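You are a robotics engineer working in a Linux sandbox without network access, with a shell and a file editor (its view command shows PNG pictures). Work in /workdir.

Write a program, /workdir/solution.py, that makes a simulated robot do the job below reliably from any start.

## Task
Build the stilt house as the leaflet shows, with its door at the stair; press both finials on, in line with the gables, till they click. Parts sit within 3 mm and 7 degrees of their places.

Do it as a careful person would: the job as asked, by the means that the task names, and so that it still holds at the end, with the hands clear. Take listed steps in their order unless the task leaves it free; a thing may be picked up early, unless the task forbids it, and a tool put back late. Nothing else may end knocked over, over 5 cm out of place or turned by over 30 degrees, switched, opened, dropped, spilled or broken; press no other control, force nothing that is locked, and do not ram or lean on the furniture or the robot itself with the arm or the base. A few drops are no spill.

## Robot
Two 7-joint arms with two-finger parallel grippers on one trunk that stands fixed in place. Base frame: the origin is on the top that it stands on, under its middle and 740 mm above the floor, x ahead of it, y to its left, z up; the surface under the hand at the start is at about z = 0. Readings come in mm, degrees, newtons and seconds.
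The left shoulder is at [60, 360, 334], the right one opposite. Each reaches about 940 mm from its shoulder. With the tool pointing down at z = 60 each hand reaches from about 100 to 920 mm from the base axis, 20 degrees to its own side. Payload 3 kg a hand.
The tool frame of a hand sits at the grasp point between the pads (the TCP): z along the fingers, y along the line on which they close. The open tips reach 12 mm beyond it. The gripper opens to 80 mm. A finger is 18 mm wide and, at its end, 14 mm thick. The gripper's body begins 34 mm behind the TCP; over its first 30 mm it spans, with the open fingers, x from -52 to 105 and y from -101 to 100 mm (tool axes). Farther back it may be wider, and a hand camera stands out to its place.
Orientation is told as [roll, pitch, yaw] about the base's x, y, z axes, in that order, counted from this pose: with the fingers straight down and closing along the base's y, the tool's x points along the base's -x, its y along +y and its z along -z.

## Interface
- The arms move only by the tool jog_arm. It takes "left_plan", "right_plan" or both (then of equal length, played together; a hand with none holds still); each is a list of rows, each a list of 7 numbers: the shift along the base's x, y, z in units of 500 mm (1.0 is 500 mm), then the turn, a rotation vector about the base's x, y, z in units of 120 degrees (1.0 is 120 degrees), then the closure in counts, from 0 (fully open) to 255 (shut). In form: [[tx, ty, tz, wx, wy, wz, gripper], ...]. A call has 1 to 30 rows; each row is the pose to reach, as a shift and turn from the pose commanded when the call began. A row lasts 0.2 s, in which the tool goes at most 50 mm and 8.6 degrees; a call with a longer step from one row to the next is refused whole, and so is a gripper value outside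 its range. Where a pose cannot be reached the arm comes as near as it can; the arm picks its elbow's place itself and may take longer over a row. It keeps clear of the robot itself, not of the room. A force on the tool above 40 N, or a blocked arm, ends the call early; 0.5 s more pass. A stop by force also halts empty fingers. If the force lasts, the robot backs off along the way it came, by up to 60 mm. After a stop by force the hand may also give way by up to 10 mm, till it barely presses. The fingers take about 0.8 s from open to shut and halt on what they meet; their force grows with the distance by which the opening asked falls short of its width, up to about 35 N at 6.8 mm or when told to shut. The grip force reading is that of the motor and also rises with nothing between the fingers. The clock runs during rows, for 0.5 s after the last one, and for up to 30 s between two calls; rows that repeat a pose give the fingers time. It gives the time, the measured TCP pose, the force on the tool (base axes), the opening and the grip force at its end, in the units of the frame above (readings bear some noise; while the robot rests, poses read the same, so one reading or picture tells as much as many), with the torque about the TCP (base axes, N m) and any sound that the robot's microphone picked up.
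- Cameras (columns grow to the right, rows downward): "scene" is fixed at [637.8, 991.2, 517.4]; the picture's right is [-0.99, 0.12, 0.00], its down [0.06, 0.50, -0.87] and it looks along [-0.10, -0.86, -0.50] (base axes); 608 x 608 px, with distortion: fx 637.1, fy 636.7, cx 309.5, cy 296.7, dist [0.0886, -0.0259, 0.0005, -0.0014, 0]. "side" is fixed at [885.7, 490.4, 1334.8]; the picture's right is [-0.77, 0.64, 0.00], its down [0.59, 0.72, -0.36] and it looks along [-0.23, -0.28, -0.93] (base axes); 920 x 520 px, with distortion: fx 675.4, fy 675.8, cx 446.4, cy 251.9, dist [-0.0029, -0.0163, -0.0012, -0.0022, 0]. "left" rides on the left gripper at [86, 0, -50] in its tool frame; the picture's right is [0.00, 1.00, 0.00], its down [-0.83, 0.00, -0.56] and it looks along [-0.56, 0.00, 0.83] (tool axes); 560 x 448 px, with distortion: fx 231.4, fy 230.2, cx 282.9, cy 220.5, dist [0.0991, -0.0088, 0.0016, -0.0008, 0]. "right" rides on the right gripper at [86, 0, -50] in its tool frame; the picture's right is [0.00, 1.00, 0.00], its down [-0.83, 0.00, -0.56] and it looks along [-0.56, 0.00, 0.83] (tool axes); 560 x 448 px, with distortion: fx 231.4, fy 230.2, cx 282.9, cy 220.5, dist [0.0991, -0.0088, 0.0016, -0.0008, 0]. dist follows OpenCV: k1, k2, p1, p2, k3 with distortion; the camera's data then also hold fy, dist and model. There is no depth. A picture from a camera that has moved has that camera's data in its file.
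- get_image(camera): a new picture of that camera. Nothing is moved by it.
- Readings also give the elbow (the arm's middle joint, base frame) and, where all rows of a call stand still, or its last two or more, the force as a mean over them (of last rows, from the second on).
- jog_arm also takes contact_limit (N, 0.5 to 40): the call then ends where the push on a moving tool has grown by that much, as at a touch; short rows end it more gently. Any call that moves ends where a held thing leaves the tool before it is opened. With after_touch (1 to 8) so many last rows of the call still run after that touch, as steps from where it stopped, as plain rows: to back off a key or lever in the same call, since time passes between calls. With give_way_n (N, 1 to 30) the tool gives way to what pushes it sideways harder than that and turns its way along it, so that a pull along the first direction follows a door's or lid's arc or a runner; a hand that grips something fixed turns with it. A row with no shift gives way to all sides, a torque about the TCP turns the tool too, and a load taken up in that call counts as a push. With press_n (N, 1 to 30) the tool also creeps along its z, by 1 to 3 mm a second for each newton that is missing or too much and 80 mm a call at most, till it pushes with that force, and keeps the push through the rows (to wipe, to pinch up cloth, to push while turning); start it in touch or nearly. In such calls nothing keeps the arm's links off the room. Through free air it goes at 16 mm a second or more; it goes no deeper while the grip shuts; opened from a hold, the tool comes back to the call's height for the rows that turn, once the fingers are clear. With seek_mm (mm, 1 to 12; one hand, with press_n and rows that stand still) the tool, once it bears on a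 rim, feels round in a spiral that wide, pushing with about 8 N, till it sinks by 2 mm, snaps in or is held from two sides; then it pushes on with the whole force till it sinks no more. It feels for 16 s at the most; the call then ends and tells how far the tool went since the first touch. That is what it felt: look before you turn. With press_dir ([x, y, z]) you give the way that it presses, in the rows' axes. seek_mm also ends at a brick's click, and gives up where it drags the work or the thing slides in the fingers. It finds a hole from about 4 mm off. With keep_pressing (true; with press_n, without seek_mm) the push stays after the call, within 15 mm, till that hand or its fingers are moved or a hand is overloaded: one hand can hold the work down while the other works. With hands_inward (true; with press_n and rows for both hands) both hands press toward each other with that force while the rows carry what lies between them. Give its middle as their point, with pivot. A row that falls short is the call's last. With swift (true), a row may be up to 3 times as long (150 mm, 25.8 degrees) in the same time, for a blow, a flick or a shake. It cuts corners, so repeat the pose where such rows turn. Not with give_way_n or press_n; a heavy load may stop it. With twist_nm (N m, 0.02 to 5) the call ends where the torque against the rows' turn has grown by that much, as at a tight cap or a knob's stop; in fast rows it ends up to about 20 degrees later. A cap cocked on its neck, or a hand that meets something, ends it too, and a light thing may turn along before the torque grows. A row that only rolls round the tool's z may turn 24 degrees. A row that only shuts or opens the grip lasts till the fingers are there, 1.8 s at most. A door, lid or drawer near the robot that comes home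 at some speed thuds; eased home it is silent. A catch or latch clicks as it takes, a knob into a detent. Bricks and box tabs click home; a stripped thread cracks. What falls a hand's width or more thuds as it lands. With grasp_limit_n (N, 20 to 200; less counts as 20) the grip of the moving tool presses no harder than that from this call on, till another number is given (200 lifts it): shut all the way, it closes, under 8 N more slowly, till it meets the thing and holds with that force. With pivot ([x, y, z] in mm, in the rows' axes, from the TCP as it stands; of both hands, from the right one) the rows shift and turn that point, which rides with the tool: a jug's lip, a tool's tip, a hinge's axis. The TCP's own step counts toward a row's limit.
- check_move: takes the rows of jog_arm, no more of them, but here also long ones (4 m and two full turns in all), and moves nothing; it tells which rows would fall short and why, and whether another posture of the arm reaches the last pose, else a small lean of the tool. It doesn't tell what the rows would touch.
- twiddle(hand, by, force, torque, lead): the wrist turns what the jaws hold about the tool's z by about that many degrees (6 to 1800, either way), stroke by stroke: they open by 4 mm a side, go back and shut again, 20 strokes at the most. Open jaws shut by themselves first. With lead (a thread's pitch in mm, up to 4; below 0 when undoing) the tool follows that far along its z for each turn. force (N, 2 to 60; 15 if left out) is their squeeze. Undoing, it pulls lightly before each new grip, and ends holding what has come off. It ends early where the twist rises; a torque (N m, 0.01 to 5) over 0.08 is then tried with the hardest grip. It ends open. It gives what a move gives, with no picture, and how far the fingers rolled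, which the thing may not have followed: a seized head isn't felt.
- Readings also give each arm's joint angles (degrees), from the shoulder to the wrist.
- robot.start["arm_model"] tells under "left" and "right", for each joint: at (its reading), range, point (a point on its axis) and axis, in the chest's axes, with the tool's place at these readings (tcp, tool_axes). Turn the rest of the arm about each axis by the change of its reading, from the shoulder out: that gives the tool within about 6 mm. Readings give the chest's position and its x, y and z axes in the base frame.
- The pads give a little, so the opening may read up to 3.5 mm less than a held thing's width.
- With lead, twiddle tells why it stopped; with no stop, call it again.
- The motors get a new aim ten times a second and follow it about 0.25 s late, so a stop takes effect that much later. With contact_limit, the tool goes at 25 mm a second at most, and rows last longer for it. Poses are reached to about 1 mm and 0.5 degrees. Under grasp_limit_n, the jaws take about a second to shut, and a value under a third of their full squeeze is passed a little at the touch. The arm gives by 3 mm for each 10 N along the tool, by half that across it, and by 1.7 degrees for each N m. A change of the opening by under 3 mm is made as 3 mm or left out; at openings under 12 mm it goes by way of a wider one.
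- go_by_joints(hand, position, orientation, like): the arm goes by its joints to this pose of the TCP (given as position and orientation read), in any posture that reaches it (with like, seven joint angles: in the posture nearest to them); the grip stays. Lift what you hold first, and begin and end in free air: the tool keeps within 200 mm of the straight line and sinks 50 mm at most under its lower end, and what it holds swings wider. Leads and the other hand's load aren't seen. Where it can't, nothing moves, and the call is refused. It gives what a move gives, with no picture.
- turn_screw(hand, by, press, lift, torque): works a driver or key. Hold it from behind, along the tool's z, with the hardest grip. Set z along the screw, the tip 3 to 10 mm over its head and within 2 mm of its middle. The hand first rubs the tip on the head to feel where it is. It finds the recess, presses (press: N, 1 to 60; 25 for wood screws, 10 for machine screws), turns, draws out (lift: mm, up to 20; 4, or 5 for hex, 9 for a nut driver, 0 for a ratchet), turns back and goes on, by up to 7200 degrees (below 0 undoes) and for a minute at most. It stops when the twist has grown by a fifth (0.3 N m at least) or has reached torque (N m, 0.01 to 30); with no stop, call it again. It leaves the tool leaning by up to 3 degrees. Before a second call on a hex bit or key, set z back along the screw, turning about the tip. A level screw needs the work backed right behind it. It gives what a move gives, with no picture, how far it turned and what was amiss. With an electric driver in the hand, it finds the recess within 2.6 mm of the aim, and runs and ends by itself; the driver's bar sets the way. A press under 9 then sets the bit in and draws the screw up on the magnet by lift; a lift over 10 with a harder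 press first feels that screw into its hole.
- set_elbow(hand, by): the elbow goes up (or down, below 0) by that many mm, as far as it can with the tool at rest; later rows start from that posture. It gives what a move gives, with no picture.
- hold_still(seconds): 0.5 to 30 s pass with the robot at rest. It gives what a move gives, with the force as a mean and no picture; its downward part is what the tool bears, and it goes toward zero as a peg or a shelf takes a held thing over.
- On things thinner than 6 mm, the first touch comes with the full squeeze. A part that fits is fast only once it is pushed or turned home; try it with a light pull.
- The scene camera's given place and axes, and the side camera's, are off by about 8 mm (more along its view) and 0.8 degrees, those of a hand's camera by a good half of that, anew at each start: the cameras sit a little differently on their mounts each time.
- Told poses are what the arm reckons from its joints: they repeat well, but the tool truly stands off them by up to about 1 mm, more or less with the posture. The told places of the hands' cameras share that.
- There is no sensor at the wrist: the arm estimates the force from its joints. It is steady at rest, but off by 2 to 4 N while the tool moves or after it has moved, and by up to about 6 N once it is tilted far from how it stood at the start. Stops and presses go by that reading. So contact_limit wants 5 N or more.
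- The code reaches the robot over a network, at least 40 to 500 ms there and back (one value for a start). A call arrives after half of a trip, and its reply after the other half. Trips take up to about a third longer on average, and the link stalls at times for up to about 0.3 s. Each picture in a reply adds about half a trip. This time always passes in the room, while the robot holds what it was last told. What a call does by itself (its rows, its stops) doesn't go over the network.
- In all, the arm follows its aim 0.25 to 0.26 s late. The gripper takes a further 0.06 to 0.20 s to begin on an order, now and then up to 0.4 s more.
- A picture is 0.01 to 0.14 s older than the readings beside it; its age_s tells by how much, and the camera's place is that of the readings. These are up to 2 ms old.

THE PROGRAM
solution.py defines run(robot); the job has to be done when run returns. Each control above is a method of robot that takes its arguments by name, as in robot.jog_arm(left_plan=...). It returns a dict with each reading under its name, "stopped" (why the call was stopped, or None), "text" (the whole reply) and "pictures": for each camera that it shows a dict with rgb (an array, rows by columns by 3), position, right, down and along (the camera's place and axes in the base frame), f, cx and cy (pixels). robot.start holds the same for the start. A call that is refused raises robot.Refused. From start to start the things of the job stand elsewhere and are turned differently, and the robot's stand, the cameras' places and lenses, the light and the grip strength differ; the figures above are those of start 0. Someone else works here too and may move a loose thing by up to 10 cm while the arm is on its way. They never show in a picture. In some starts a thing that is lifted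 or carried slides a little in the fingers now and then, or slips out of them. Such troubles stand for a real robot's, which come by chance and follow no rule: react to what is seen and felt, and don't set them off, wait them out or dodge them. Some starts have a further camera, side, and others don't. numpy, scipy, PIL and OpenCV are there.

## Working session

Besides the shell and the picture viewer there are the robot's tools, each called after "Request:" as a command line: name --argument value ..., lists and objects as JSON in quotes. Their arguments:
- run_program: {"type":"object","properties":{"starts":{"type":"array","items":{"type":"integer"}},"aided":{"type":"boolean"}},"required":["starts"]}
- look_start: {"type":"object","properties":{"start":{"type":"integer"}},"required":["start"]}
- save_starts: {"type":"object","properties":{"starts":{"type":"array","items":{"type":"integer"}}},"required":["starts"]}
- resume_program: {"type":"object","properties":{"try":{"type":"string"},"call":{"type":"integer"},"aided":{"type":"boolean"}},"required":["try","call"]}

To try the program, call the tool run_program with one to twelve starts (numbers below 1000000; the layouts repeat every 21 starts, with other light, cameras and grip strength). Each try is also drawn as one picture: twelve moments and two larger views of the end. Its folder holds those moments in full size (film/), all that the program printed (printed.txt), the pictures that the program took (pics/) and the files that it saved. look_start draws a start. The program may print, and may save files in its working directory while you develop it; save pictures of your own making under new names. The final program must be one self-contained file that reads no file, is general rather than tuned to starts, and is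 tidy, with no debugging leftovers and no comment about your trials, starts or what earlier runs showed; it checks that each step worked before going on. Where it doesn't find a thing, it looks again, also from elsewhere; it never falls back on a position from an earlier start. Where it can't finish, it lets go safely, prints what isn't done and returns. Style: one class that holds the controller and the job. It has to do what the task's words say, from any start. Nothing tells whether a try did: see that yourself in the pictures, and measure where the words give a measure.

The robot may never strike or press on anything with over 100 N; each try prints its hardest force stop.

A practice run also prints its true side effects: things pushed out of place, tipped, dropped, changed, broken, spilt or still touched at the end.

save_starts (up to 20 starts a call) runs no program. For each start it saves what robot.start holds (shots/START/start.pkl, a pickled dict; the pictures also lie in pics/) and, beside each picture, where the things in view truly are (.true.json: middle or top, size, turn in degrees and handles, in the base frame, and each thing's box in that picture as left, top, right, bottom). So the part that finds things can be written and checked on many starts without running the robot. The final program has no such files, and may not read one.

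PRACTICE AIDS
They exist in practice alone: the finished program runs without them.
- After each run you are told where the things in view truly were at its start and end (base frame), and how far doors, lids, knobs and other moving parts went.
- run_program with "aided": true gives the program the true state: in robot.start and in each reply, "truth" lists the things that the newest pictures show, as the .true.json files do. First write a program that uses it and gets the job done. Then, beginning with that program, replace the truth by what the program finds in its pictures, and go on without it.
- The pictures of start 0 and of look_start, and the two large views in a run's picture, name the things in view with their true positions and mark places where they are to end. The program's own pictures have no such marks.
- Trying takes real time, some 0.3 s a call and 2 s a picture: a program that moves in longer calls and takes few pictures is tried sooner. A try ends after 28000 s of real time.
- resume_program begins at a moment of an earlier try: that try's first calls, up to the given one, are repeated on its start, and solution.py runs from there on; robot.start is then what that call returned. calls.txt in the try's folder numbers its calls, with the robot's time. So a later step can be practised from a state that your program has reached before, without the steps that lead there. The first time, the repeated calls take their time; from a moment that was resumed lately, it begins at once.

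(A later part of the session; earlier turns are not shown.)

```bash
cd /workdir && cat src/p91_handle* src/p92_job*
```

```text
    # ------------------------------------------------------------------ picking and placing

    def house(self):
        return [self.board] + [thing for thing in self.things if thing.seat]

    def lose(self, thing, reason):
        """Puts a thing down as missing, and ends the present attempt."""
        self.miss(thing)
        raise RuntimeError(f"the {thing.kind} {reason}")

    def confirm(self, thing, views):
        """Measures a lying part anew."""
        turn = thing.kind != "jar" or abs(thing.pose[2, 2]) < 0.9
        merit = self.search_about(thing, views, thing.pose, self.spread((2, 2, 0), (0, 0, 3 * turn)),
                                  self.on_level(2, 4 * turn))
        if merit < self.LEAST_MERIT:
            self.lose(thing, "is not where it was")

    def lift(self, arm, rise):
        """Takes a tool up from a grip, slowly at first."""
        start, slow, out, top = (self.over(arm.tool, height) for height in (0, 15, 30, rise))
        self.jog(arm, self.line(start, slow, 5) + self.line(slow, out, 20) + self.line(out, top, 20))

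    def close_on(self, arm, thing, grasp, poses):
        """Leads open fingers through poses onto a part and shuts them. Tells whether they hold it."""
        opening = arm.opening
        self.jog(arm, poses, contact_limit=9)
        if norm((arm.tool - poses[-1])[:, 3]) < 2.5:
            self.set_opening(arm, 0)
            if max(grasp.width - 4.5, 1.5) < arm.opening < grasp.width + 3:
                arm.load, arm.grasp = thing, inv(arm.tool) @ thing.pose
                arm.width = min(grasp.width, arm.opening + 1.5)
                return True
            self.set_opening(arm, opening)
        return False

    def grip(self, thing, plan):
        """Comes down on a part and takes hold of it."""
        top, out, tool = (self.over(thing.pose @ plan.grasp.tool, height) for height in (plan.pick.rise, 29, 0))
        self.glide(plan.arm, top)
        if not self.close_on(plan.arm, thing, plan.grasp, self.line(top, out, 10) + self.line(out, tool, 10)):
            plan.arm.vain.append(tool)
            self.lift(plan.arm, plan.pick.rise)
            self.lose(thing, "is not felt where it was seen")

    def approach(self, plan):
        self.set_opening(plan.arm, plan.pick.low.opening)
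        self.travel(plan.arm, plan.pick.top)

    def pick(self, thing, plan):
        self.approach(plan)
        self.confirm(thing, [self.look(plan.arm)])
        self.grip(thing, plan)
        self.lift(plan.arm, plan.pick.rise)

    def two_views(self, arm):
        """A view of each hand; where they disagree, that of this hand counts."""
        views = [self.look(arm), self.look(self.other(arm))]
        views[0].play, views[1].play = 0.15, 1.0
        return views

    def both_views(self, arm):
        """A view of each hand, and the house measured anew as the working hand sees it."""
        views = self.two_views(arm)
        self.fit(views, [(self.house(), self.spread((1.5, 1.5, 0.4), (0.02, 0.02, 0.5)))], (5, 3, 2))
        if self.merit(self.board, views) < 0.2:
            self.lose(self.board, "is not where it was")
        return views

    def measure_load(self, arm, views, base=None):
        """Measures how a part sits in the fingers, and where the part that is to bear it is."""
        load, start = arm.load, arm.load.pose
        slack = self.spread((1.5, 0.5, 1.5), (0.7, 2, 0.7), arm.tool)
        slide = self.spread((4, 0.3, 5), (0.5, 7, 0.5), arm.tool)
        merit = self.search_about(load, views, arm.tool, slide, slack)
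        if merit < self.LEAST_MERIT:
            load.pose = start
        groups = [([load], slack)]
        if base:
            groups.append(([base], self.spread((0.4, 0.4, 0.3), (0.1, 0.1, 0.3))))
        if base and base is not self.board:
            groups.append((self.without(self.house(), [base]), self.spread(0.2, 0.05)))
        self.fit(views, groups, (3, 2, 1.5, 1.5))
        arm.grasp = inv(arm.tool) @ load.pose

    def lower(self, arm, goal, entry, feeling=False):
        """Lowers a held part into its place. Tells how far above it the part has stopped.

        If feeling, a part that bears on a rim is led round about until it sinks in.
        """
        tool = goal @ inv(arm.grasp)
        self.glide(arm, self.raised(tool, entry + 2), 5)
        self.glide(arm, self.raised(tool, -0.8), 1.5, contact_limit=8)
        if feeling and arm.tool[2, 3] - tool[2, 3] > 0.35 * entry:
            self.jog(arm, [arm.tool] * 3, press_n=6, seek_mm=3, press_dir=[0, 0, -1])
        return arm.tool[2, 3] - tool[2, 3]

    def release(self, arm, access):
        arm.load = None
        self.set_opening(arm, access.low.opening)
        self.lift(arm, access.rise)

    def put_down(self, plan):
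        """Sets a held part down on the table."""
        arm, thing = plan.arm, plan.arm.load
        self.travel(arm, plan.place.top)
        self.measure_load(arm, [self.look(arm)])
        access = self.way_in(thing, plan.pose)
        self.lower(arm, self.raised(plan.pose, -2), 8)
        self.release(arm, access)
        thing.pose, thing.astray = plan.pose, False

    def hand_over(self, plan):
        """Passes a held part to the other hand."""
        giver, taker, thing = plan.first.arm, plan.second.arm, plan.first.arm.load
        self.set_opening(taker, plan.taking.near.opening)
        self.travel(giver, plan.giving.near)
        if not self.try_travel(taker, plan.taking.away):
            raise RuntimeError("the hands do not get together")
        self.measure_load(giver, self.two_views(taker))
        if not self.hands_fit(self.present_grasp(giver), plan.second.grasp, 2):
            raise RuntimeError(f"the {thing.kind} has slid too far in the fingers")
        tool = thing.pose @ plan.second.grasp.tool
        self.glide(taker, tool @ self.pose((0, 0, -60)))
        taken = self.close_on(taker, thing, plan.second.grasp, self.line(taker.tool, tool, 10))
        leaver, stances = (giver, plan.giving) if taken else (taker, plan.taking)
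        leaver.load = None
        self.set_opening(leaver, stances.near.opening)
        self.glide(leaver, leaver.tool @ inv(stances.near.tool) @ stances.away.tool, 15)
        if not taken:
            raise RuntimeError(f"the other hand does not get hold of the {thing.kind}")
        self.measure_load(taker, self.two_views(taker))

    def insert(self, arm, seat, twin):
        """Carries a held part over its seat and sets it in, feeling about if it does not go in."""
        thing = arm.load
        self.post_watcher(thing, self.way_in(thing, seat.base.pose @ seat.pose @ twin), seat.entry + 7)
        for attempt in range(5):
            self.measure_load(arm, self.both_views(arm), seat.base)
            goal = seat.base.pose @ seat.pose @ twin
            access = self.way_in(thing, goal)
            if attempt and self.lower(arm, goal, seat.entry, attempt > 1) < 0.35 * seat.entry:
                self.release(arm, access)
                thing.pose = goal
                return
            self.glide(arm, self.raised(goal @ inv(arm.grasp), seat.entry + 7), 15)
        arm.vain.append(arm.tool)
        self.lift(arm, 30)
        raise RuntimeError(f"the {thing.kind} does not go in")

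    def way_in(self, thing, goal):
        """The stances for setting a held part down at a pose."""
        plan = self.plan_move(thing, [goal])
        if not plan:
            raise RuntimeError(f"the {thing.kind} has slid too far in the fingers")
        return plan.place

    def check_seat(self, arm, thing):
        """Measures a part that was let go, and notes whether it sits in a seat."""
        anchor, pose = self.board.pose, thing.pose
        views = self.both_views(arm)
        thing.pose = self.board.pose @ inv(anchor) @ pose
        if thing.kind == "finial":
            self.measure_roof(views, thing)
        turn = 0 if thing.kind == "jar" else 3
        self.fit(views, [([thing], self.spread(1.5, (2, 2, turn)))], (4, 3, 2, 1.5, 1.5))
        self.settle(thing)
        if self.merit(thing, views) < self.LEAST_MERIT or not thing.seat:
            self.lose(thing, "is not seen in its seat")

    def measure_roof(self, views, finial):
        """Measures how far the roof, with its finials, has slid along its ridge."""
        roof, = self.of_kind("roof")
        group = [roof] + [each for each in self.of_kind("finial") if each.seat or each is finial]
        self.fit(views, [(group, self.spread((3, 0.2, 0.2), 0.1, roof.pose))], (6, 4, 3, 2, 1.5))

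    def roof_slip(self):
        """The shift by which the roof stands off its seat along its ridge."""
        roof, = self.of_kind("roof")
        home = roof.seat.base.pose @ roof.seat.pose
        return home[:3, 0] * (home[:3, 0] @ (roof.pose - home)[:3, 3])

    def sits(self, thing, seat):
        """Whether a part sits in a seat. A loose finial may be turned anyhow, and the roof may slide."""
        seen = inv(seat.base.pose @ seat.pose) @ thing.pose
        loose = seat.kind == "finial" and not seat.clicked
        turn = min(abs(self.twist(twin, seen)) for twin in thing.shape.twins)
        off = (seen[:3, 3] - (0, 0, 2 * loose)) * (0.4 if seat.kind == "roof" else 1, 1, 1)
        return (norm(off) < 2.5 + loose and self.lean(seen) < 6 + 4 * loose
                and (turn < 6 or loose or seat.kind == "jar"))

    def settle(self, thing):
        thing.seat = next((seat for seat in self.seats if seat.kind == thing.kind and self.sits(thing, seat)), None)

    def press_on(self, finial, seat):
        """Takes a finial on its peg by its cross, turns it and presses it home.

        The hand also keeps the roof from sliding along its ridge, and draws it back if it has.
        """
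        cross = self.pose((0, 0, 25.5), (0, 0, 90)) @ self.TOOL_DOWN
        grasps = [Record(tool=twin @ cross, width=4, cost=0) for twin in finial.shape.twins]
        home = seat.base.pose @ seat.pose
        twin = min(finial.shape.twins, key=lambda each: abs(self.twist(finial.pose, home @ each)))
        plan = self.plan_move(finial, [home @ twin], grasps)
        if not plan:
            raise RuntimeError("no hand can turn the finial")
        arm = plan.arm
        self.approach(plan)
        self.post_watcher(finial, plan.pick, 0)
        self.check_seat(arm, finial)
        self.grip(finial, plan)
        slip = self.roof_slip()
        tool = self.moved(arm.tool, -slip, (0, 0, self.twist(finial.pose, seat.base.pose @ seat.pose @ twin)))
        self.glide(arm, tool, 1)
        for thing in [seat.base] + [each for each in self.of_kind("finial") if each.seat]:
            thing.pose = self.moved(thing.pose, -slip)
        self.clicked = seat.clicked
        for force in (8, 12, 16, 20, 25, 30, 30):
            if not self.clicked:
                self.jog(arm, [self.raised(tool, arm.tool[2, 3] - tool[2, 3])] * 8, press_n=force)
        seat.clicked = self.clicked
        self.release(arm, plan.place)
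        finial.pose = seat.base.pose @ seat.pose @ twin
        self.check_seat(arm, finial)
        if not seat.clicked:
            raise RuntimeError("the finial does not click")

    # ------------------------------------------------------------------ the job

    def make_seats(self):
        """The leaflet's steps: each part, what bears it, its place there, and how deep it goes in."""
        steps = [("stilt", "board", (x, y, 6), 0, 12) for y in (44, 2) for x in (-44, 44)]
        steps += [("floor", "board", (0, 23, 66), 0, 11),
                  ("window wall", "floor", (0, 35.5, 8), 0, 8),
                  ("door wall", "floor", (0, -35.5, 8), 0, 8),
                  ("gable", "floor", (-59.5, 0, 8), 90, 8), ("gable", "floor", (59.5, 0, 8), 90, 8),
                  ("jar", "board", (47, -62, 13), 0, 5), ("stair", "board", (0, -53.5, 13), 0, 5),
                  ("roof", "floor", (0, 0, 40.3), 0, 12),
                  ("finial", "roof", (-57, 0, 82), 0, 8), ("finial", "roof", (57, 0, 82), 0, 8)]
        return [Record(kind=kind, base=self.of_kind(base)[0], entry=entry, clicked=False, mishaps=0,
                       pose=self.pose(place, (0, 0, yaw))) for kind, base, place, yaw, entry in steps]

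    def of_kind(self, kind):
        return [thing for thing in self.things if thing.kind == kind]

    def twins(self, seat):
        """The ways in which a part may go into its seat; a finial first goes on loose, turned anyhow."""
        if seat.kind == "finial":
            return [self.pose((0, 0, 2.5), (0, 0, yaw)) for yaw in range(0, 360, 20)]
        return self.shapes[seat.kind].twins

    def goals(self, seat):
        return [seat.base.pose @ seat.pose @ twin for twin in self.twins(seat)]

    def lay_aside(self, thing, plan):
        if not self.holder(thing):
            self.pick(thing, plan)
        self.put_down(plan)

    def pass_on(self, thing, plan):
        """Hands a part over; one that lies is only picked up, and measured for a new plan."""
        if self.holder(thing):
            self.hand_over(plan)
        else:
            self.pick(thing, plan.first)
            self.measure_load(plan.first.arm, [self.look(plan.first.arm)])

    def plan_regrip(self, thing, goals):
        """A move that lays a part down so that one hand can then bring it to a goal, or None."""
        known = {}
        return self.plan_aside(thing, self.first_rests(thing.kind)[0],
                               lambda: self.plan_move(thing, goals, None, self.FAIR_COST, known))

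    def clear_neighbour(self, thing, goals):
        """Lays aside a loose part that hinders another one, where it lies or at its goal."""
        places = np.array([self.middle(thing), goals[0][:3, 3]])
        loose = sorted(filter(self.is_loose, self.standing(thing)),
                       key=lambda each: cdist(self.carry(each.pose, each.shape.corners), places).min())
        stuck = not self.plan_move(thing, [thing.pose])
        for count in range(1, 6 if stuck else 3):
            with self.supposing(loose[:count], self.pose((0, 0, -1000))):
                helps = (self.plan_move(thing, [thing.pose]) if stuck else
                         self.plan_move(thing, goals, dearest=self.FAIR_COST) or self.plan_regrip(thing, goals))
            for other in loose[count - 1::-1] if helps else []:
                if plan := self.plan_aside(other, other.pose):
                    self.lay_aside(other, plan)
                    return True
        return False

    def make_way(self, thing, goals):
        """Does one thing toward bringing a part to a goal, if one hand cannot do that at once."""
        held = self.holder(thing)
        if (held or thing.astray) and (plan := self.plan_pass(thing, goals)):
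            self.pass_on(thing, plan)
        elif plan := (self.plan_regrip(thing, goals)
                      or (held or thing.astray) and self.plan_aside(thing, thing.pose)):
            self.lay_aside(thing, plan)
        elif held or not self.clear_neighbour(thing, goals):
            if held or not (plan := self.plan_pass(thing, goals)):
                return False
            self.pass_on(thing, plan)
        return True

    def candidates(self, seat):
        """The parts for a seat: one that is held or lies on the board, or else all, the farthest first."""
        things = [thing for thing in self.of_kind(seat.kind) if not thing.seat]
        things.sort(key=lambda thing: (thing.astray, -thing.pose[0, 3]))
        return ([thing for thing in things if self.holder(thing)]
                or [thing for thing in things if thing.astray and
                    abs(self.carry(inv(self.board.pose), self.middle(thing))[:2]).max() < 110] or things)

    def choose(self, seat):
        """A part for a seat and a plan for it, after making way for it if need be."""
        dearest = self.FAIR_COST
        for rounds_left in range(10, -1, -1):
            things, goals = self.candidates(seat), self.goals(seat)
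            for thing in things:
                if plan := self.plan_move(thing, goals, dearest=dearest):
                    return thing, plan
            if dearest == np.inf:
                break
            if rounds_left < 2 or not any(self.make_way(thing, goals) for thing in things):
                dearest = np.inf
        seat.mishaps += 3
        self.lose(things[0], "cannot be gripped")

    def fill(self, seat):
        thing, plan = self.choose(seat)
        twin = self.twins(seat)[plan.index]
        if not self.holder(thing):
            self.post_watcher(thing, plan.place, seat.entry + 7, plan.pick)
            self.pick(thing, plan)
        self.travel(plan.arm, plan.place.top)
        seat.clicked = False
        self.insert(plan.arm, seat, twin)
        self.check_seat(plan.arm, thing)

    def occupant(self, seat):
        return next((thing for thing in self.things if thing.seat is seat), None)

    def open_seats(self):
        return [seat for seat in self.seats
                if not self.occupant(seat) or (seat.kind == "finial" and not seat.clicked)]

    def work_on(self, seat):
        """Does what is next for a seat. After a mishap the job goes on from how things then are."""
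        try:
            if self.occupant(seat):
                self.press_on(self.occupant(seat), seat)
            else:
                self.fill(seat)
        except (RuntimeError, self.robot.Refused) as mishap:
            seat.mishaps += 1
            if seat.mishaps > 7:
                raise
            print(f"Trying again: {mishap}.")
        self.find_missing()

    def inspect(self):
        """Looks at the finished house from all round."""
        views = self.look_about(self.middle(self.board) + (0, 0, 90), 290, 40, 3)
        self.check_things(self.house(), views)
        self.find_missing()

    def centre_roof(self):
        """Draws the roof back by a finial if it stands off its seat."""
        for seat in self.seats[:-3:-1] * 2:
            if norm(self.roof_slip()) > 1.5:
                self.work_on(seat)

    def build(self):
        self.take_stock()
        self.seats = self.make_seats()
        for _ in range(3):
            while seats := self.open_seats():
                self.work_on(seats[0])
            self.centre_roof()
            self.inspect()
            if not self.open_seats():
                return
        raise RuntimeError("parts keep leaving their seats")

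    def clear_hands(self):
        """Sets down what a hand still holds, and takes both hands away."""
        for arm in self.arms.values():
            with contextlib.suppress(RuntimeError, self.robot.Refused):
                if arm.load and (plan := self.plan_aside(arm.load, arm.load.pose)):
                    self.put_down(plan)
        for arm in self.arms.values():
            with contextlib.suppress(RuntimeError, self.robot.Refused):
                self.back_off(arm)
                self.park(arm)

    def run(self):
        try:
            self.build()
        except (RuntimeError, self.robot.Refused) as trouble:
            left = ", ".join(seat.kind for seat in self.open_seats()) if self.seats else "all parts"
            print(f"Not done, since {trouble}. Not in place: {left or 'nothing that is known of'}.")
        self.clear_hands()


def run(robot):
    StiltHouseBuilder(robot).run()
```

```bash
cd /workdir && cat src/p8_plan* src/p0_head*
```

```text
    # ------------------------------------------------------------------ choosing grips

    def grasps(self, shape):
        """The ways to hold a part: the tool's pose on it, the width and a cost for each.

        A small part may also be taken with the corners of the pads, by a hand that lies far over.
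        """
        if shape.grasps is None:
            shape.grasps = []
            part = Record(kind="part", shape=shape, pose=np.eye(4))
            first, _, usual, _ = shape.pinches[0]
            for point, axis, width, backs, *surcharge in shape.pinches:
                pinch = self.pose(point)
                across = np.cross(axis, (1, 0, 0)) if axis[2] else (0, 0, -1)
                pinch[:3, :3] = np.transpose([np.cross(axis, across), axis, across])
                holds = [(angle, (0, 0, -back)) for angle in range(0, 360, 10) for back in backs]
                if shape.radius < 24:
                    holds += [(angle + 90 * k, (6.5, 0, -9.5)) for angle in (40, 45, 50) for k in range(4)]
                for (angle, offset), flip in itertools.product(holds, (0, 180)):
                    tool = pinch @ self.pose(turn=(0, angle, 0)) @ self.spun(flip) @ self.pose(offset)
                    if all(self.box_gap(self.hand_boxes(width + slack), tool, [part], 3) > gap
                           for slack, gap in ((6, 1.8), (1, 0.3))):
                        cost = (3 * offset[0] - offset[2] + 0.3 * norm(np.subtract(point, first))
                                + 2 * abs(width - usual) + sum(surcharge))
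                        shape.grasps.append(Record(tool=tool, width=width, cost=cost))
        return shape.grasps

    def over(self, tool, height):
        """A tool on its way up from a grip; if it closes aslant or lies low, it first backs out."""
        low = tool[2, 3] < 22.5 and tool[2, 2] > -0.8
        back = min(height, 70 if low else 30 if abs(tool[2, 1]) > 0.1 else 0)
        return self.raised(tool @ self.pose((0, 0, -back)), height - back)

    def room_at(self, thing, pose, grasp, slacks, least):
        """A cost for how tight it is to come down on a part at a pose, and the best opening."""
        tool, things = pose @ grasp.tool, self.standing(thing)
        part, best = self.changed(thing, pose=pose), (np.inf, None)
        for slack in slacks:
            opening, gap = min(grasp.width + 2 * slack, self.FULL_OPENING), np.inf
            for passing in (self.over(tool, height) for height in (0, 12, 30, 60)):
                gap = min(gap, self.hand_gap(passing, opening, things, most=10))
                if gap < least:
                    break
                if self.box_gap(self.hand_boxes(opening), passing, [part], most=2) < 0.9 * least:
                    break
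            else:
                best = min(best, (max(0, 9 - gap) ** 2 + 1.5 * (slacks[-1] - slack), opening))
            if gap < least:
                break
        if best[1] and self.free_share(self.carry(tool, self.CAMERA_PLACE),
                                       self.middle(part)[None], things)[0] < 1:
            return best[0] + 25, best[1]
        return best

    def has_headroom(self, thing, pose):
        """Whether a part at a pose is free to go straight up; holes and slots may hold it."""
        points = self.carry(pose, thing.shape.cloud.T[::4])
        middle = self.carry(pose, thing.shape.middle)
        points[:, :2] += 2.5 * self.unit(middle[:2] - points[:, :2])
        return all(self.free_share(middle + (0, 0, 1e4), points + (0, 0, 3 if self.is_loose(other) else 15),
                                   [other]).min() > 1 for other in self.standing(thing))

    def is_loose(self, thing):
        return not thing.seat and thing.kind not in ("board", *self.FIXTURES)

    def has_porch(self, stance, things):
        """Whether an arm can leave a stance by some porch, and come back to it."""
        gap = functools.partial(self.gap_to_things, things=things)
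        ways = (self.leg(stance, corners, gap) for corners in self.porches(stance))
        return any(way and self.keeps_to(way[-1], way[::-1]) for way in ways)

    def access(self, arm, thing, pose, grasp, opening):
        """An arm's stances at a part with this pose and clear above it, or None if it has none."""
        tool, things = pose @ grasp.tool, self.standing(thing)
        stance = self.stance(arm, tool, opening=opening, load=thing, grasp=inv(grasp.tool))
        if not stance:
            return None
        for rise in range(30, 200, 10):
            top = self.over(tool, rise)
            if min(self.hand_gap(top, opening, things + [self.changed(thing, pose=pose)]),
                   self.load_gap(thing.shape, top @ stance.grasp, things)) >= self.TRAVEL_GAP:
                break
        way = self.follow(stance, self.line(tool, top))
        if (way and min(self.link_gap(each, things) for each in [stance] + way) >= self.TRAVEL_GAP
                and self.has_porch(way[-1], things)):
            return Record(low=stance, top=way[-1], rise=rise)
        return None

    def awkwardness(self, arm, tools, most_lean):
        """Costs for poses that grow with lean and turn, across the robot's middle, and with each vain try."""
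        leans = self.lean(tools, (0, 0, -1))
        costs = (leans ** 1.5 / 8 + 0.02 * abs(self.twist(self.TOOL_DOWN, tools))
                 + 0.15 * np.maximum(0, -tools[..., 1, 3] * np.sign(arm.points[0, 1])))
        for vain in arm.vain:
            near = norm(tools[..., :2, 3] - vain[:2, 3], axis=-1) < 60
            costs += 30 * near * (norm((tools - vain)[..., :3, :3], axis=(-2, -1)) < 0.5)
        return np.where((leans < most_lean) & (self.least(self.hand_boxes(10), tools, 2) > -1), costs, np.inf)

    def holder(self, thing):
        return next((arm for arm in self.arms.values() if arm.load is thing), None)

    @staticmethod
    def once(known, key, method, *arguments):
        """What a method gives; it is worked out only the first time, and kept in known."""
        if key not in known:
            known[key] = method(*arguments)
        return known[key]

    def options(self, thing, goals, arms, grasps, known, picking=False, dearest=np.inf):
        """Arms, grips and goals that leave room to set a part down, and if picking, to pick it up.

        They come by rising cost. Room is checked, and adds to the cost, only as they come up.
        """
        tools, queue = np.array([grasp.tool for grasp in grasps]), []
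        for side, arm in enumerate(arms):
            costs = self.awkwardness(arm, np.array(goals)[:, None] @ tools, 95)
            costs += [grasp.cost for grasp in grasps]
            costs += self.awkwardness(arm, thing.pose @ tools, 65) if picking else 0
            queue += [(costs[index, k], side, index, k, None) for index, k in np.argwhere(costs < dearest)]
        heapq.heapify(queue)
        while queue and queue[0][0] < dearest:
            cost, side, index, k, ends = heapq.heappop(queue)
            arm, grasp = arms[side], grasps[k]
            if ends:
                yield Record(arm=arm, grasp=grasp, index=index, cost=cost, ends=ends)
                continue
            ends = []
            for pose, slacks in [(thing.pose, (4, 7, 10))] * picking + [(goals[index], (3, 5, 8))]:
                if cost < dearest:
                    key = slacks, grasp.width, (pose @ grasp.tool + 0.013).round(1).tobytes()
                    tightness, opening = self.once(known, key, self.room_at, thing, pose, grasp, slacks,
                                                   0.5 if arm.load else 2)
                    cost += tightness
                    ends.append((key, pose, opening))
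            if cost < dearest:
                heapq.heappush(queue, (cost, side, index, k, ends))

    def in_reach(self, thing, option, known):
        """Whether the arm gets to both ends of an option; its stances there are then added to it."""
        found = []
        for key, pose, opening in option.ends:
            found.append(self.once(known, (key, option.arm.name), self.access, option.arm, thing,
                                   pose, option.grasp, opening))
            if not found[-1]:
                return False
        option.pick, option.place = found[0], found[-1]
        return True

    def present_grasp(self, arm):
        return Record(tool=inv(arm.grasp), width=arm.width, cost=0)

    def plan_move(self, thing, goals, grasps=None, dearest=np.inf, known=None):
        """The cheapest way for one hand to bring a part to one of the goals, or None."""
        holder, known = self.holder(thing), {} if known is None else known
        if holder:
            options = self.options(thing, goals, [holder], [self.present_grasp(holder)], known)
        elif self.has_headroom(thing, thing.pose) and self.has_headroom(thing, goals[0]):
            options = self.options(thing, goals, list(self.arms.values()),
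                                   grasps or self.grasps(thing.shape), known, True, dearest)
        else:
            return None
        return next((option for option in options if self.in_reach(thing, option, known)), None)

    # ------------------------------------------------------------------ laying a part aside

    def free_spots(self, thing):
        """A few spots on the table with room about them for a part, the handiest first."""
        spots = np.mgrid[330:720:30, -300:600:30].reshape(2, -1).T.astype(float)
        spots = spots[(spots @ self.table[:, :2].T + self.table[:, 2]).max(axis=1) < 15]
        others = np.vstack([self.carry(each.pose, each.shape.cloud.T[::5])[:, :2]
                            for each in self.standing(thing)])
        room = cdist(spots, others).min(axis=1) - norm(thing.shape.half[:2])
        from_house = norm(spots - self.board.pose[:2, 3], axis=1) - thing.shape.radius
        costs = (0.2 * abs(spots[:, 0] - 540) + 0.05 * abs(spots[:, 1] - 350)
                 - np.minimum(room, 80) - 0.7 * np.minimum(from_house, 290))
        best = []
        for spot in spots[room > 10][np.argsort(costs[room > 10])]:
            if len(best) < 3 and all(norm(spot - other) > 70 for other in best):
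                best.append(spot)
        return best

    def lying_poses(self, thing, spot, rest):
        """A part on the table at a spot, with the same side up as in a rest and turned every way."""
        parts = [self.changed(thing, pose=self.spun(yaw) @ rest) for yaw in range(0, 360, 30)]
        return [self.moved(part.pose, (*(spot - self.middle(part)[:2]), -self.lowest(part))) for part in parts]

    @contextlib.contextmanager
    def supposing(self, things, pose):
        """Takes parts to lie at another pose for a while."""
        poses, loads = [thing.pose for thing in things], [arm.load for arm in self.arms.values()]
        for thing in things:
            thing.pose = pose
            if holder := self.holder(thing):
                holder.load = None
        yield
        for thing, start in zip(things, poses):
            thing.pose = start
        for arm, load in zip(self.arms.values(), loads):
            arm.load = load

    def plan_aside(self, thing, rest, suits=lambda: True):
        """A move that lays a part in a rest at a free spot where it suits; or None."""
        known = {}
        for spot in self.free_spots(thing):
            poses = self.lying_poses(thing, spot, rest)
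            while poses and (plan := self.plan_move(thing, poses, known=known)):
                plan.pose = poses.pop(plan.index)
                with self.supposing([thing], plan.pose):
                    if suits():
                        return plan
        return None

    # ------------------------------------------------------------------ from hand to hand

    def hands_fit(self, first, second, least=5):
        """Whether two hands can hold a part in these grips, and each come and go along its fingers."""
        boxes = [self.hand_boxes(min(grasp.width + self.PASSING_SLACK, self.FULL_OPENING))
                 for grasp in (first, second)]
        edges = [(each[:, :1] + self.CUBE_EDGES * (each[:, 1:] - each[:, :1])).reshape(-1, 3) for each in boxes]
        for backs in ((0, 0), (25, 0), (0, 25), (60, 0), (0, 60)):
            tools = [grasp.tool @ self.pose((0, 0, -back)) for grasp, back in zip((first, second), backs)]
            for k in (0, 1):
                points = self.carry(inv(tools[k]) @ tools[1 - k], edges[1 - k])
                if self.box_distances(np.float32(boxes[k]), np.float32(points.T)).min() < least:
                    return False
        return True

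    def meeting_poses(self, thing, options):
        """Poses of a part in the air, with each of two hands on its own side of it; the handiest first."""
        sides = [np.sign(option.arm.points[0, 1]) for option in options]
        across = sum(side * option.grasp.tool[:3, 2] for side, option in zip(sides, options))
        level = self.pose(turn=Rotation.align_vectors((0, -1, 0), across)[0].as_rotvec(degrees=True))
        poses = [self.pose(place, (0, 0, yaw)) @ self.pose(turn=(0, roll, 0)) @ level @ self.pose(-thing.shape.middle)
                 for place in ((560, -100, 250), (560, 100, 280), (600, 0, 330))
                 for yaw in (0, -25, 25) for roll in range(0, 360, 30)]
        costs = sum(self.awkwardness(option.arm, np.array(poses) @ option.grasp.tool, 110) for option in options)
        costs += self.random.uniform(0, 30, len(poses))
        return [poses[k] for k in np.argsort(costs)[:40] if costs[k] < np.inf]

    def meeting(self, thing, options, pose):
        """For each of two arms its stance with the part at a pose, and backed away from it; or None."""
        things, stances = self.standing(thing), []
        for option in options:
            tool = pose @ option.grasp.tool
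            near = self.stance(option.arm, tool, load=thing, grasp=inv(option.grasp.tool),
                               opening=min(option.grasp.width + self.PASSING_SLACK, self.FULL_OPENING))
            away = self.line(tool, tool @ self.pose((0, 0, -80 - thing.shape.radius)))
            way = near and self.follow(self.changed(near, load=None), away)
            if not way or min(self.gap_to_things(each, things) for each in [near] + way) < 20:
                return None
            stances.append(Record(near=near, away=way[-1]))
        for one, other in (stances, stances[::-1]):
            if (self.gap_between(one.near, other.away) < self.TRAVEL_GAP
                    or not self.has_porch(one.near, things) or not self.has_porch(one.away, things)):
                return None
        return stances

    def distinct(self, options, count):
        """The first so many options with another arm or another grip each."""
        best = {}
        for option in itertools.takewhile(lambda _: len(best) < count, options):
            best.setdefault((option.arm.name, id(option.grasp)), option)
        return list(best.values())

    def plan_pass(self, thing, goals):
        """A way to bring a part to one of the goals by passing it from hand to hand, or None."""
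        holder, grasps, known = self.holder(thing), self.grasps(thing.shape), {}
        arms = list(self.arms.values())
        if holder:
            firsts = [Record(arm=holder, grasp=self.present_grasp(holder), cost=0)]
        else:
            free = self.has_headroom(thing, thing.pose)
            firsts = self.distinct(self.options(thing, [thing.pose], arms, grasps, known), 200 * free)
        seconds = self.distinct(self.options(thing, goals, self.without(arms, [holder]), grasps, known),
                                400 * bool(firsts))
        pairs = [(first, second) for first in firsts for second in seconds if first.arm is not second.arm]
        pairs.sort(key=lambda pair: pair[0].cost + pair[1].cost
                   + 80 * pair[0].grasp.tool[:3, 2] @ pair[1].grasp.tool[:3, 2])
        usable = ((first, second) for first, second in pairs[:6000]
                  if self.hands_fit(first.grasp, second.grasp) and self.in_reach(thing, second, known)
                  and (holder or self.in_reach(thing, first, known)))
        for pair in itertools.islice(usable, 25):
            for pose in self.meeting_poses(thing, pair):
                if stances := self.meeting(thing, pair, pose):
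                    return Record(first=pair[0], second=pair[1], giving=stances[0], taking=stances[1])
        return None

    # ------------------------------------------------------------------ the watching hand

    def watch_worth(self, watcher, worker, thing):
        """How much a watching camera adds to what the working hand's own camera sees of a part."""
        view = self.imagined_view(watcher, worker)
        weights = self.visible_edges(view, thing, [thing] + self.standing())[3]
        rays = self.unit(np.array([self.camera(view)[:3, 3], self.carry(worker.tool, self.CAMERA_PLACE)])
                         - self.middle(thing))
        return weights.sum() * norm(np.cross(*rays)) / norm(self.camera(view)[:3, 3] - self.middle(thing))

    def post_watcher(self, thing, access, height, *others):
        """Takes the other hand to where it sees a part that is held that high over a low stance.

        It keeps clear of the working arm's stances in that access and in the others.
        """
        worker = self.changed(access.low, tool=self.raised(access.low.tool, height))
        thing = self.changed(thing, pose=worker.tool @ worker.grasp)
        stances = [stance for each in (access, *others) for stance in (each.low, each.top)]
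        watcher, posts = self.other(worker), []
        side = np.sign(watcher.points[0, 1])
        tools = [self.view_pose(self.middle(thing), distance, -side * heading, dip)
                 for heading in range(-10, 191, 20) for distance in (250, 300, 370, 450)
                 for dip in (12, 28, 42)]
        for stance in [watcher] + [self.stance(watcher, tool) for tool in tools]:
            if (stance and abs(stance.joints[4]) < 110 and min(self.gap_between(stance, each) for each in stances) > 30
                    and self.hand_gap(stance.tool, stance.opening, self.standing()) > 20
                    and self.link_gap(stance, self.standing()) > 20):
                worth = self.watch_worth(stance, worker, thing)
                posts.append((worth * (1.5 if stance is watcher else 1), stance))
        for _, stance in sorted(posts, key=lambda post: -post[0])[:8]:
            if self.try_travel(watcher, stance):
                return
        self.park(watcher)
"""Builds the stilt house with two arms and their hand cameras.

Every part is known by its shape. Its place is found by laying that shape over the pictures;
grips and ways are then chosen so that hands and arms stay clear of all that stands about.
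Lengths are in mm, angles in degrees, and a pose is a 4 x 4 matrix in the base frame.
"""
import contextlib
import functools
import heapq
import itertools
from types import SimpleNamespace as Record

import cv2
import numpy as np
from numpy.linalg import inv, norm
from scipy.ndimage import maximum_filter, uniform_filter
from scipy.spatial import ConvexHull
from scipy.spatial.distance import cdist
from scipy.spatial.transform import Rotation


class StiltHouseBuilder:
    """The controller of both arms, and the job that it does."""

    HANDS = ("left", "right")
    TOOL_DOWN = np.diag([-1.0, 1.0, -1.0, 1.0])
    CAMERA_PLACE = np.array([86.0, 0.0, -50.0])
    # The ranges of hue and of saturation, and the most brightness, where the table counts as white.
    TINTS = {"any": (0, 0, 1, 0, 0), "grey": (-60, 300, 0, 0.16, 2), "pale": (28, 65, 0.12, 0.33, 2),
             "green": (80, 135, 0.2, 1, 2), "teal": (140, 195, 0.2, 1, 2), "red": (-12, 12, 0.4, 1, 2),
             "clay": (8, 31, 0.28, 0.9, 2), "brown": (10, 62, 0.27, 0.8, 0.66),
             "tan": (30, 39.5, 0.3, 0.55, 2), "yellow": (38, 52, 0.36, 1, 2)}
    COLOURS = list(TINTS)
    DEPTH_GRID = 4
    RACKS = {"wall rack": ("window wall", "door wall", "gable", "gable"), "stilt rack": ("stilt",) * 4}
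    FIXTURES = (*RACKS, "leaflet")
    # Whence each hand looks over its side: the point aimed at, distance, heading and dip.
    OUTLOOKS = {"right": [((500, -170, 0), 400, 10, 72), ((520, -170, 0), 400, 90, 65),
                          ((490, -130, 0), 420, 160, 58)],
                "left": [((580, 430, 0), 400, 0, 75), ((600, 450, 0), 400, -70, 80),
                         ((520, 200, 0), 420, -90, 70), ((320, 430, 0), 420, -170, 62),
                         ((330, 130, 50), 420, -160, 60)]}
    CUBE_EDGES = np.array([np.roll((share, a, b), k) for a in (0, 1) for b in (0, 1)
                           for k in range(3) for share in np.linspace(0, 1, 30)])
    LEAST_MERIT = 0.35
    PASSING_SLACK = 12
    SHALLOW = (9.6, 10.4, 11.2, 12)
    FAIR_COST = 150
    TRAVEL_GAP = 14.0
    FULL_OPENING = 80.0
    ROW_SHIFT, ROW_TURN = 45.0, 8.0

    def __init__(self, robot):
        self.robot = robot
        self.random = np.random.default_rng(0)
        self.shapes = self.make_shapes()
        self.arms = {hand: self.make_arm(hand) for hand in self.HANDS}
        self.feet = self.foot_balls()
        self.things, self.missing, self.seats = [], [], []
        self.board = self.table = None
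        self.clicked = False
        self.note_readings(robot.start)
```

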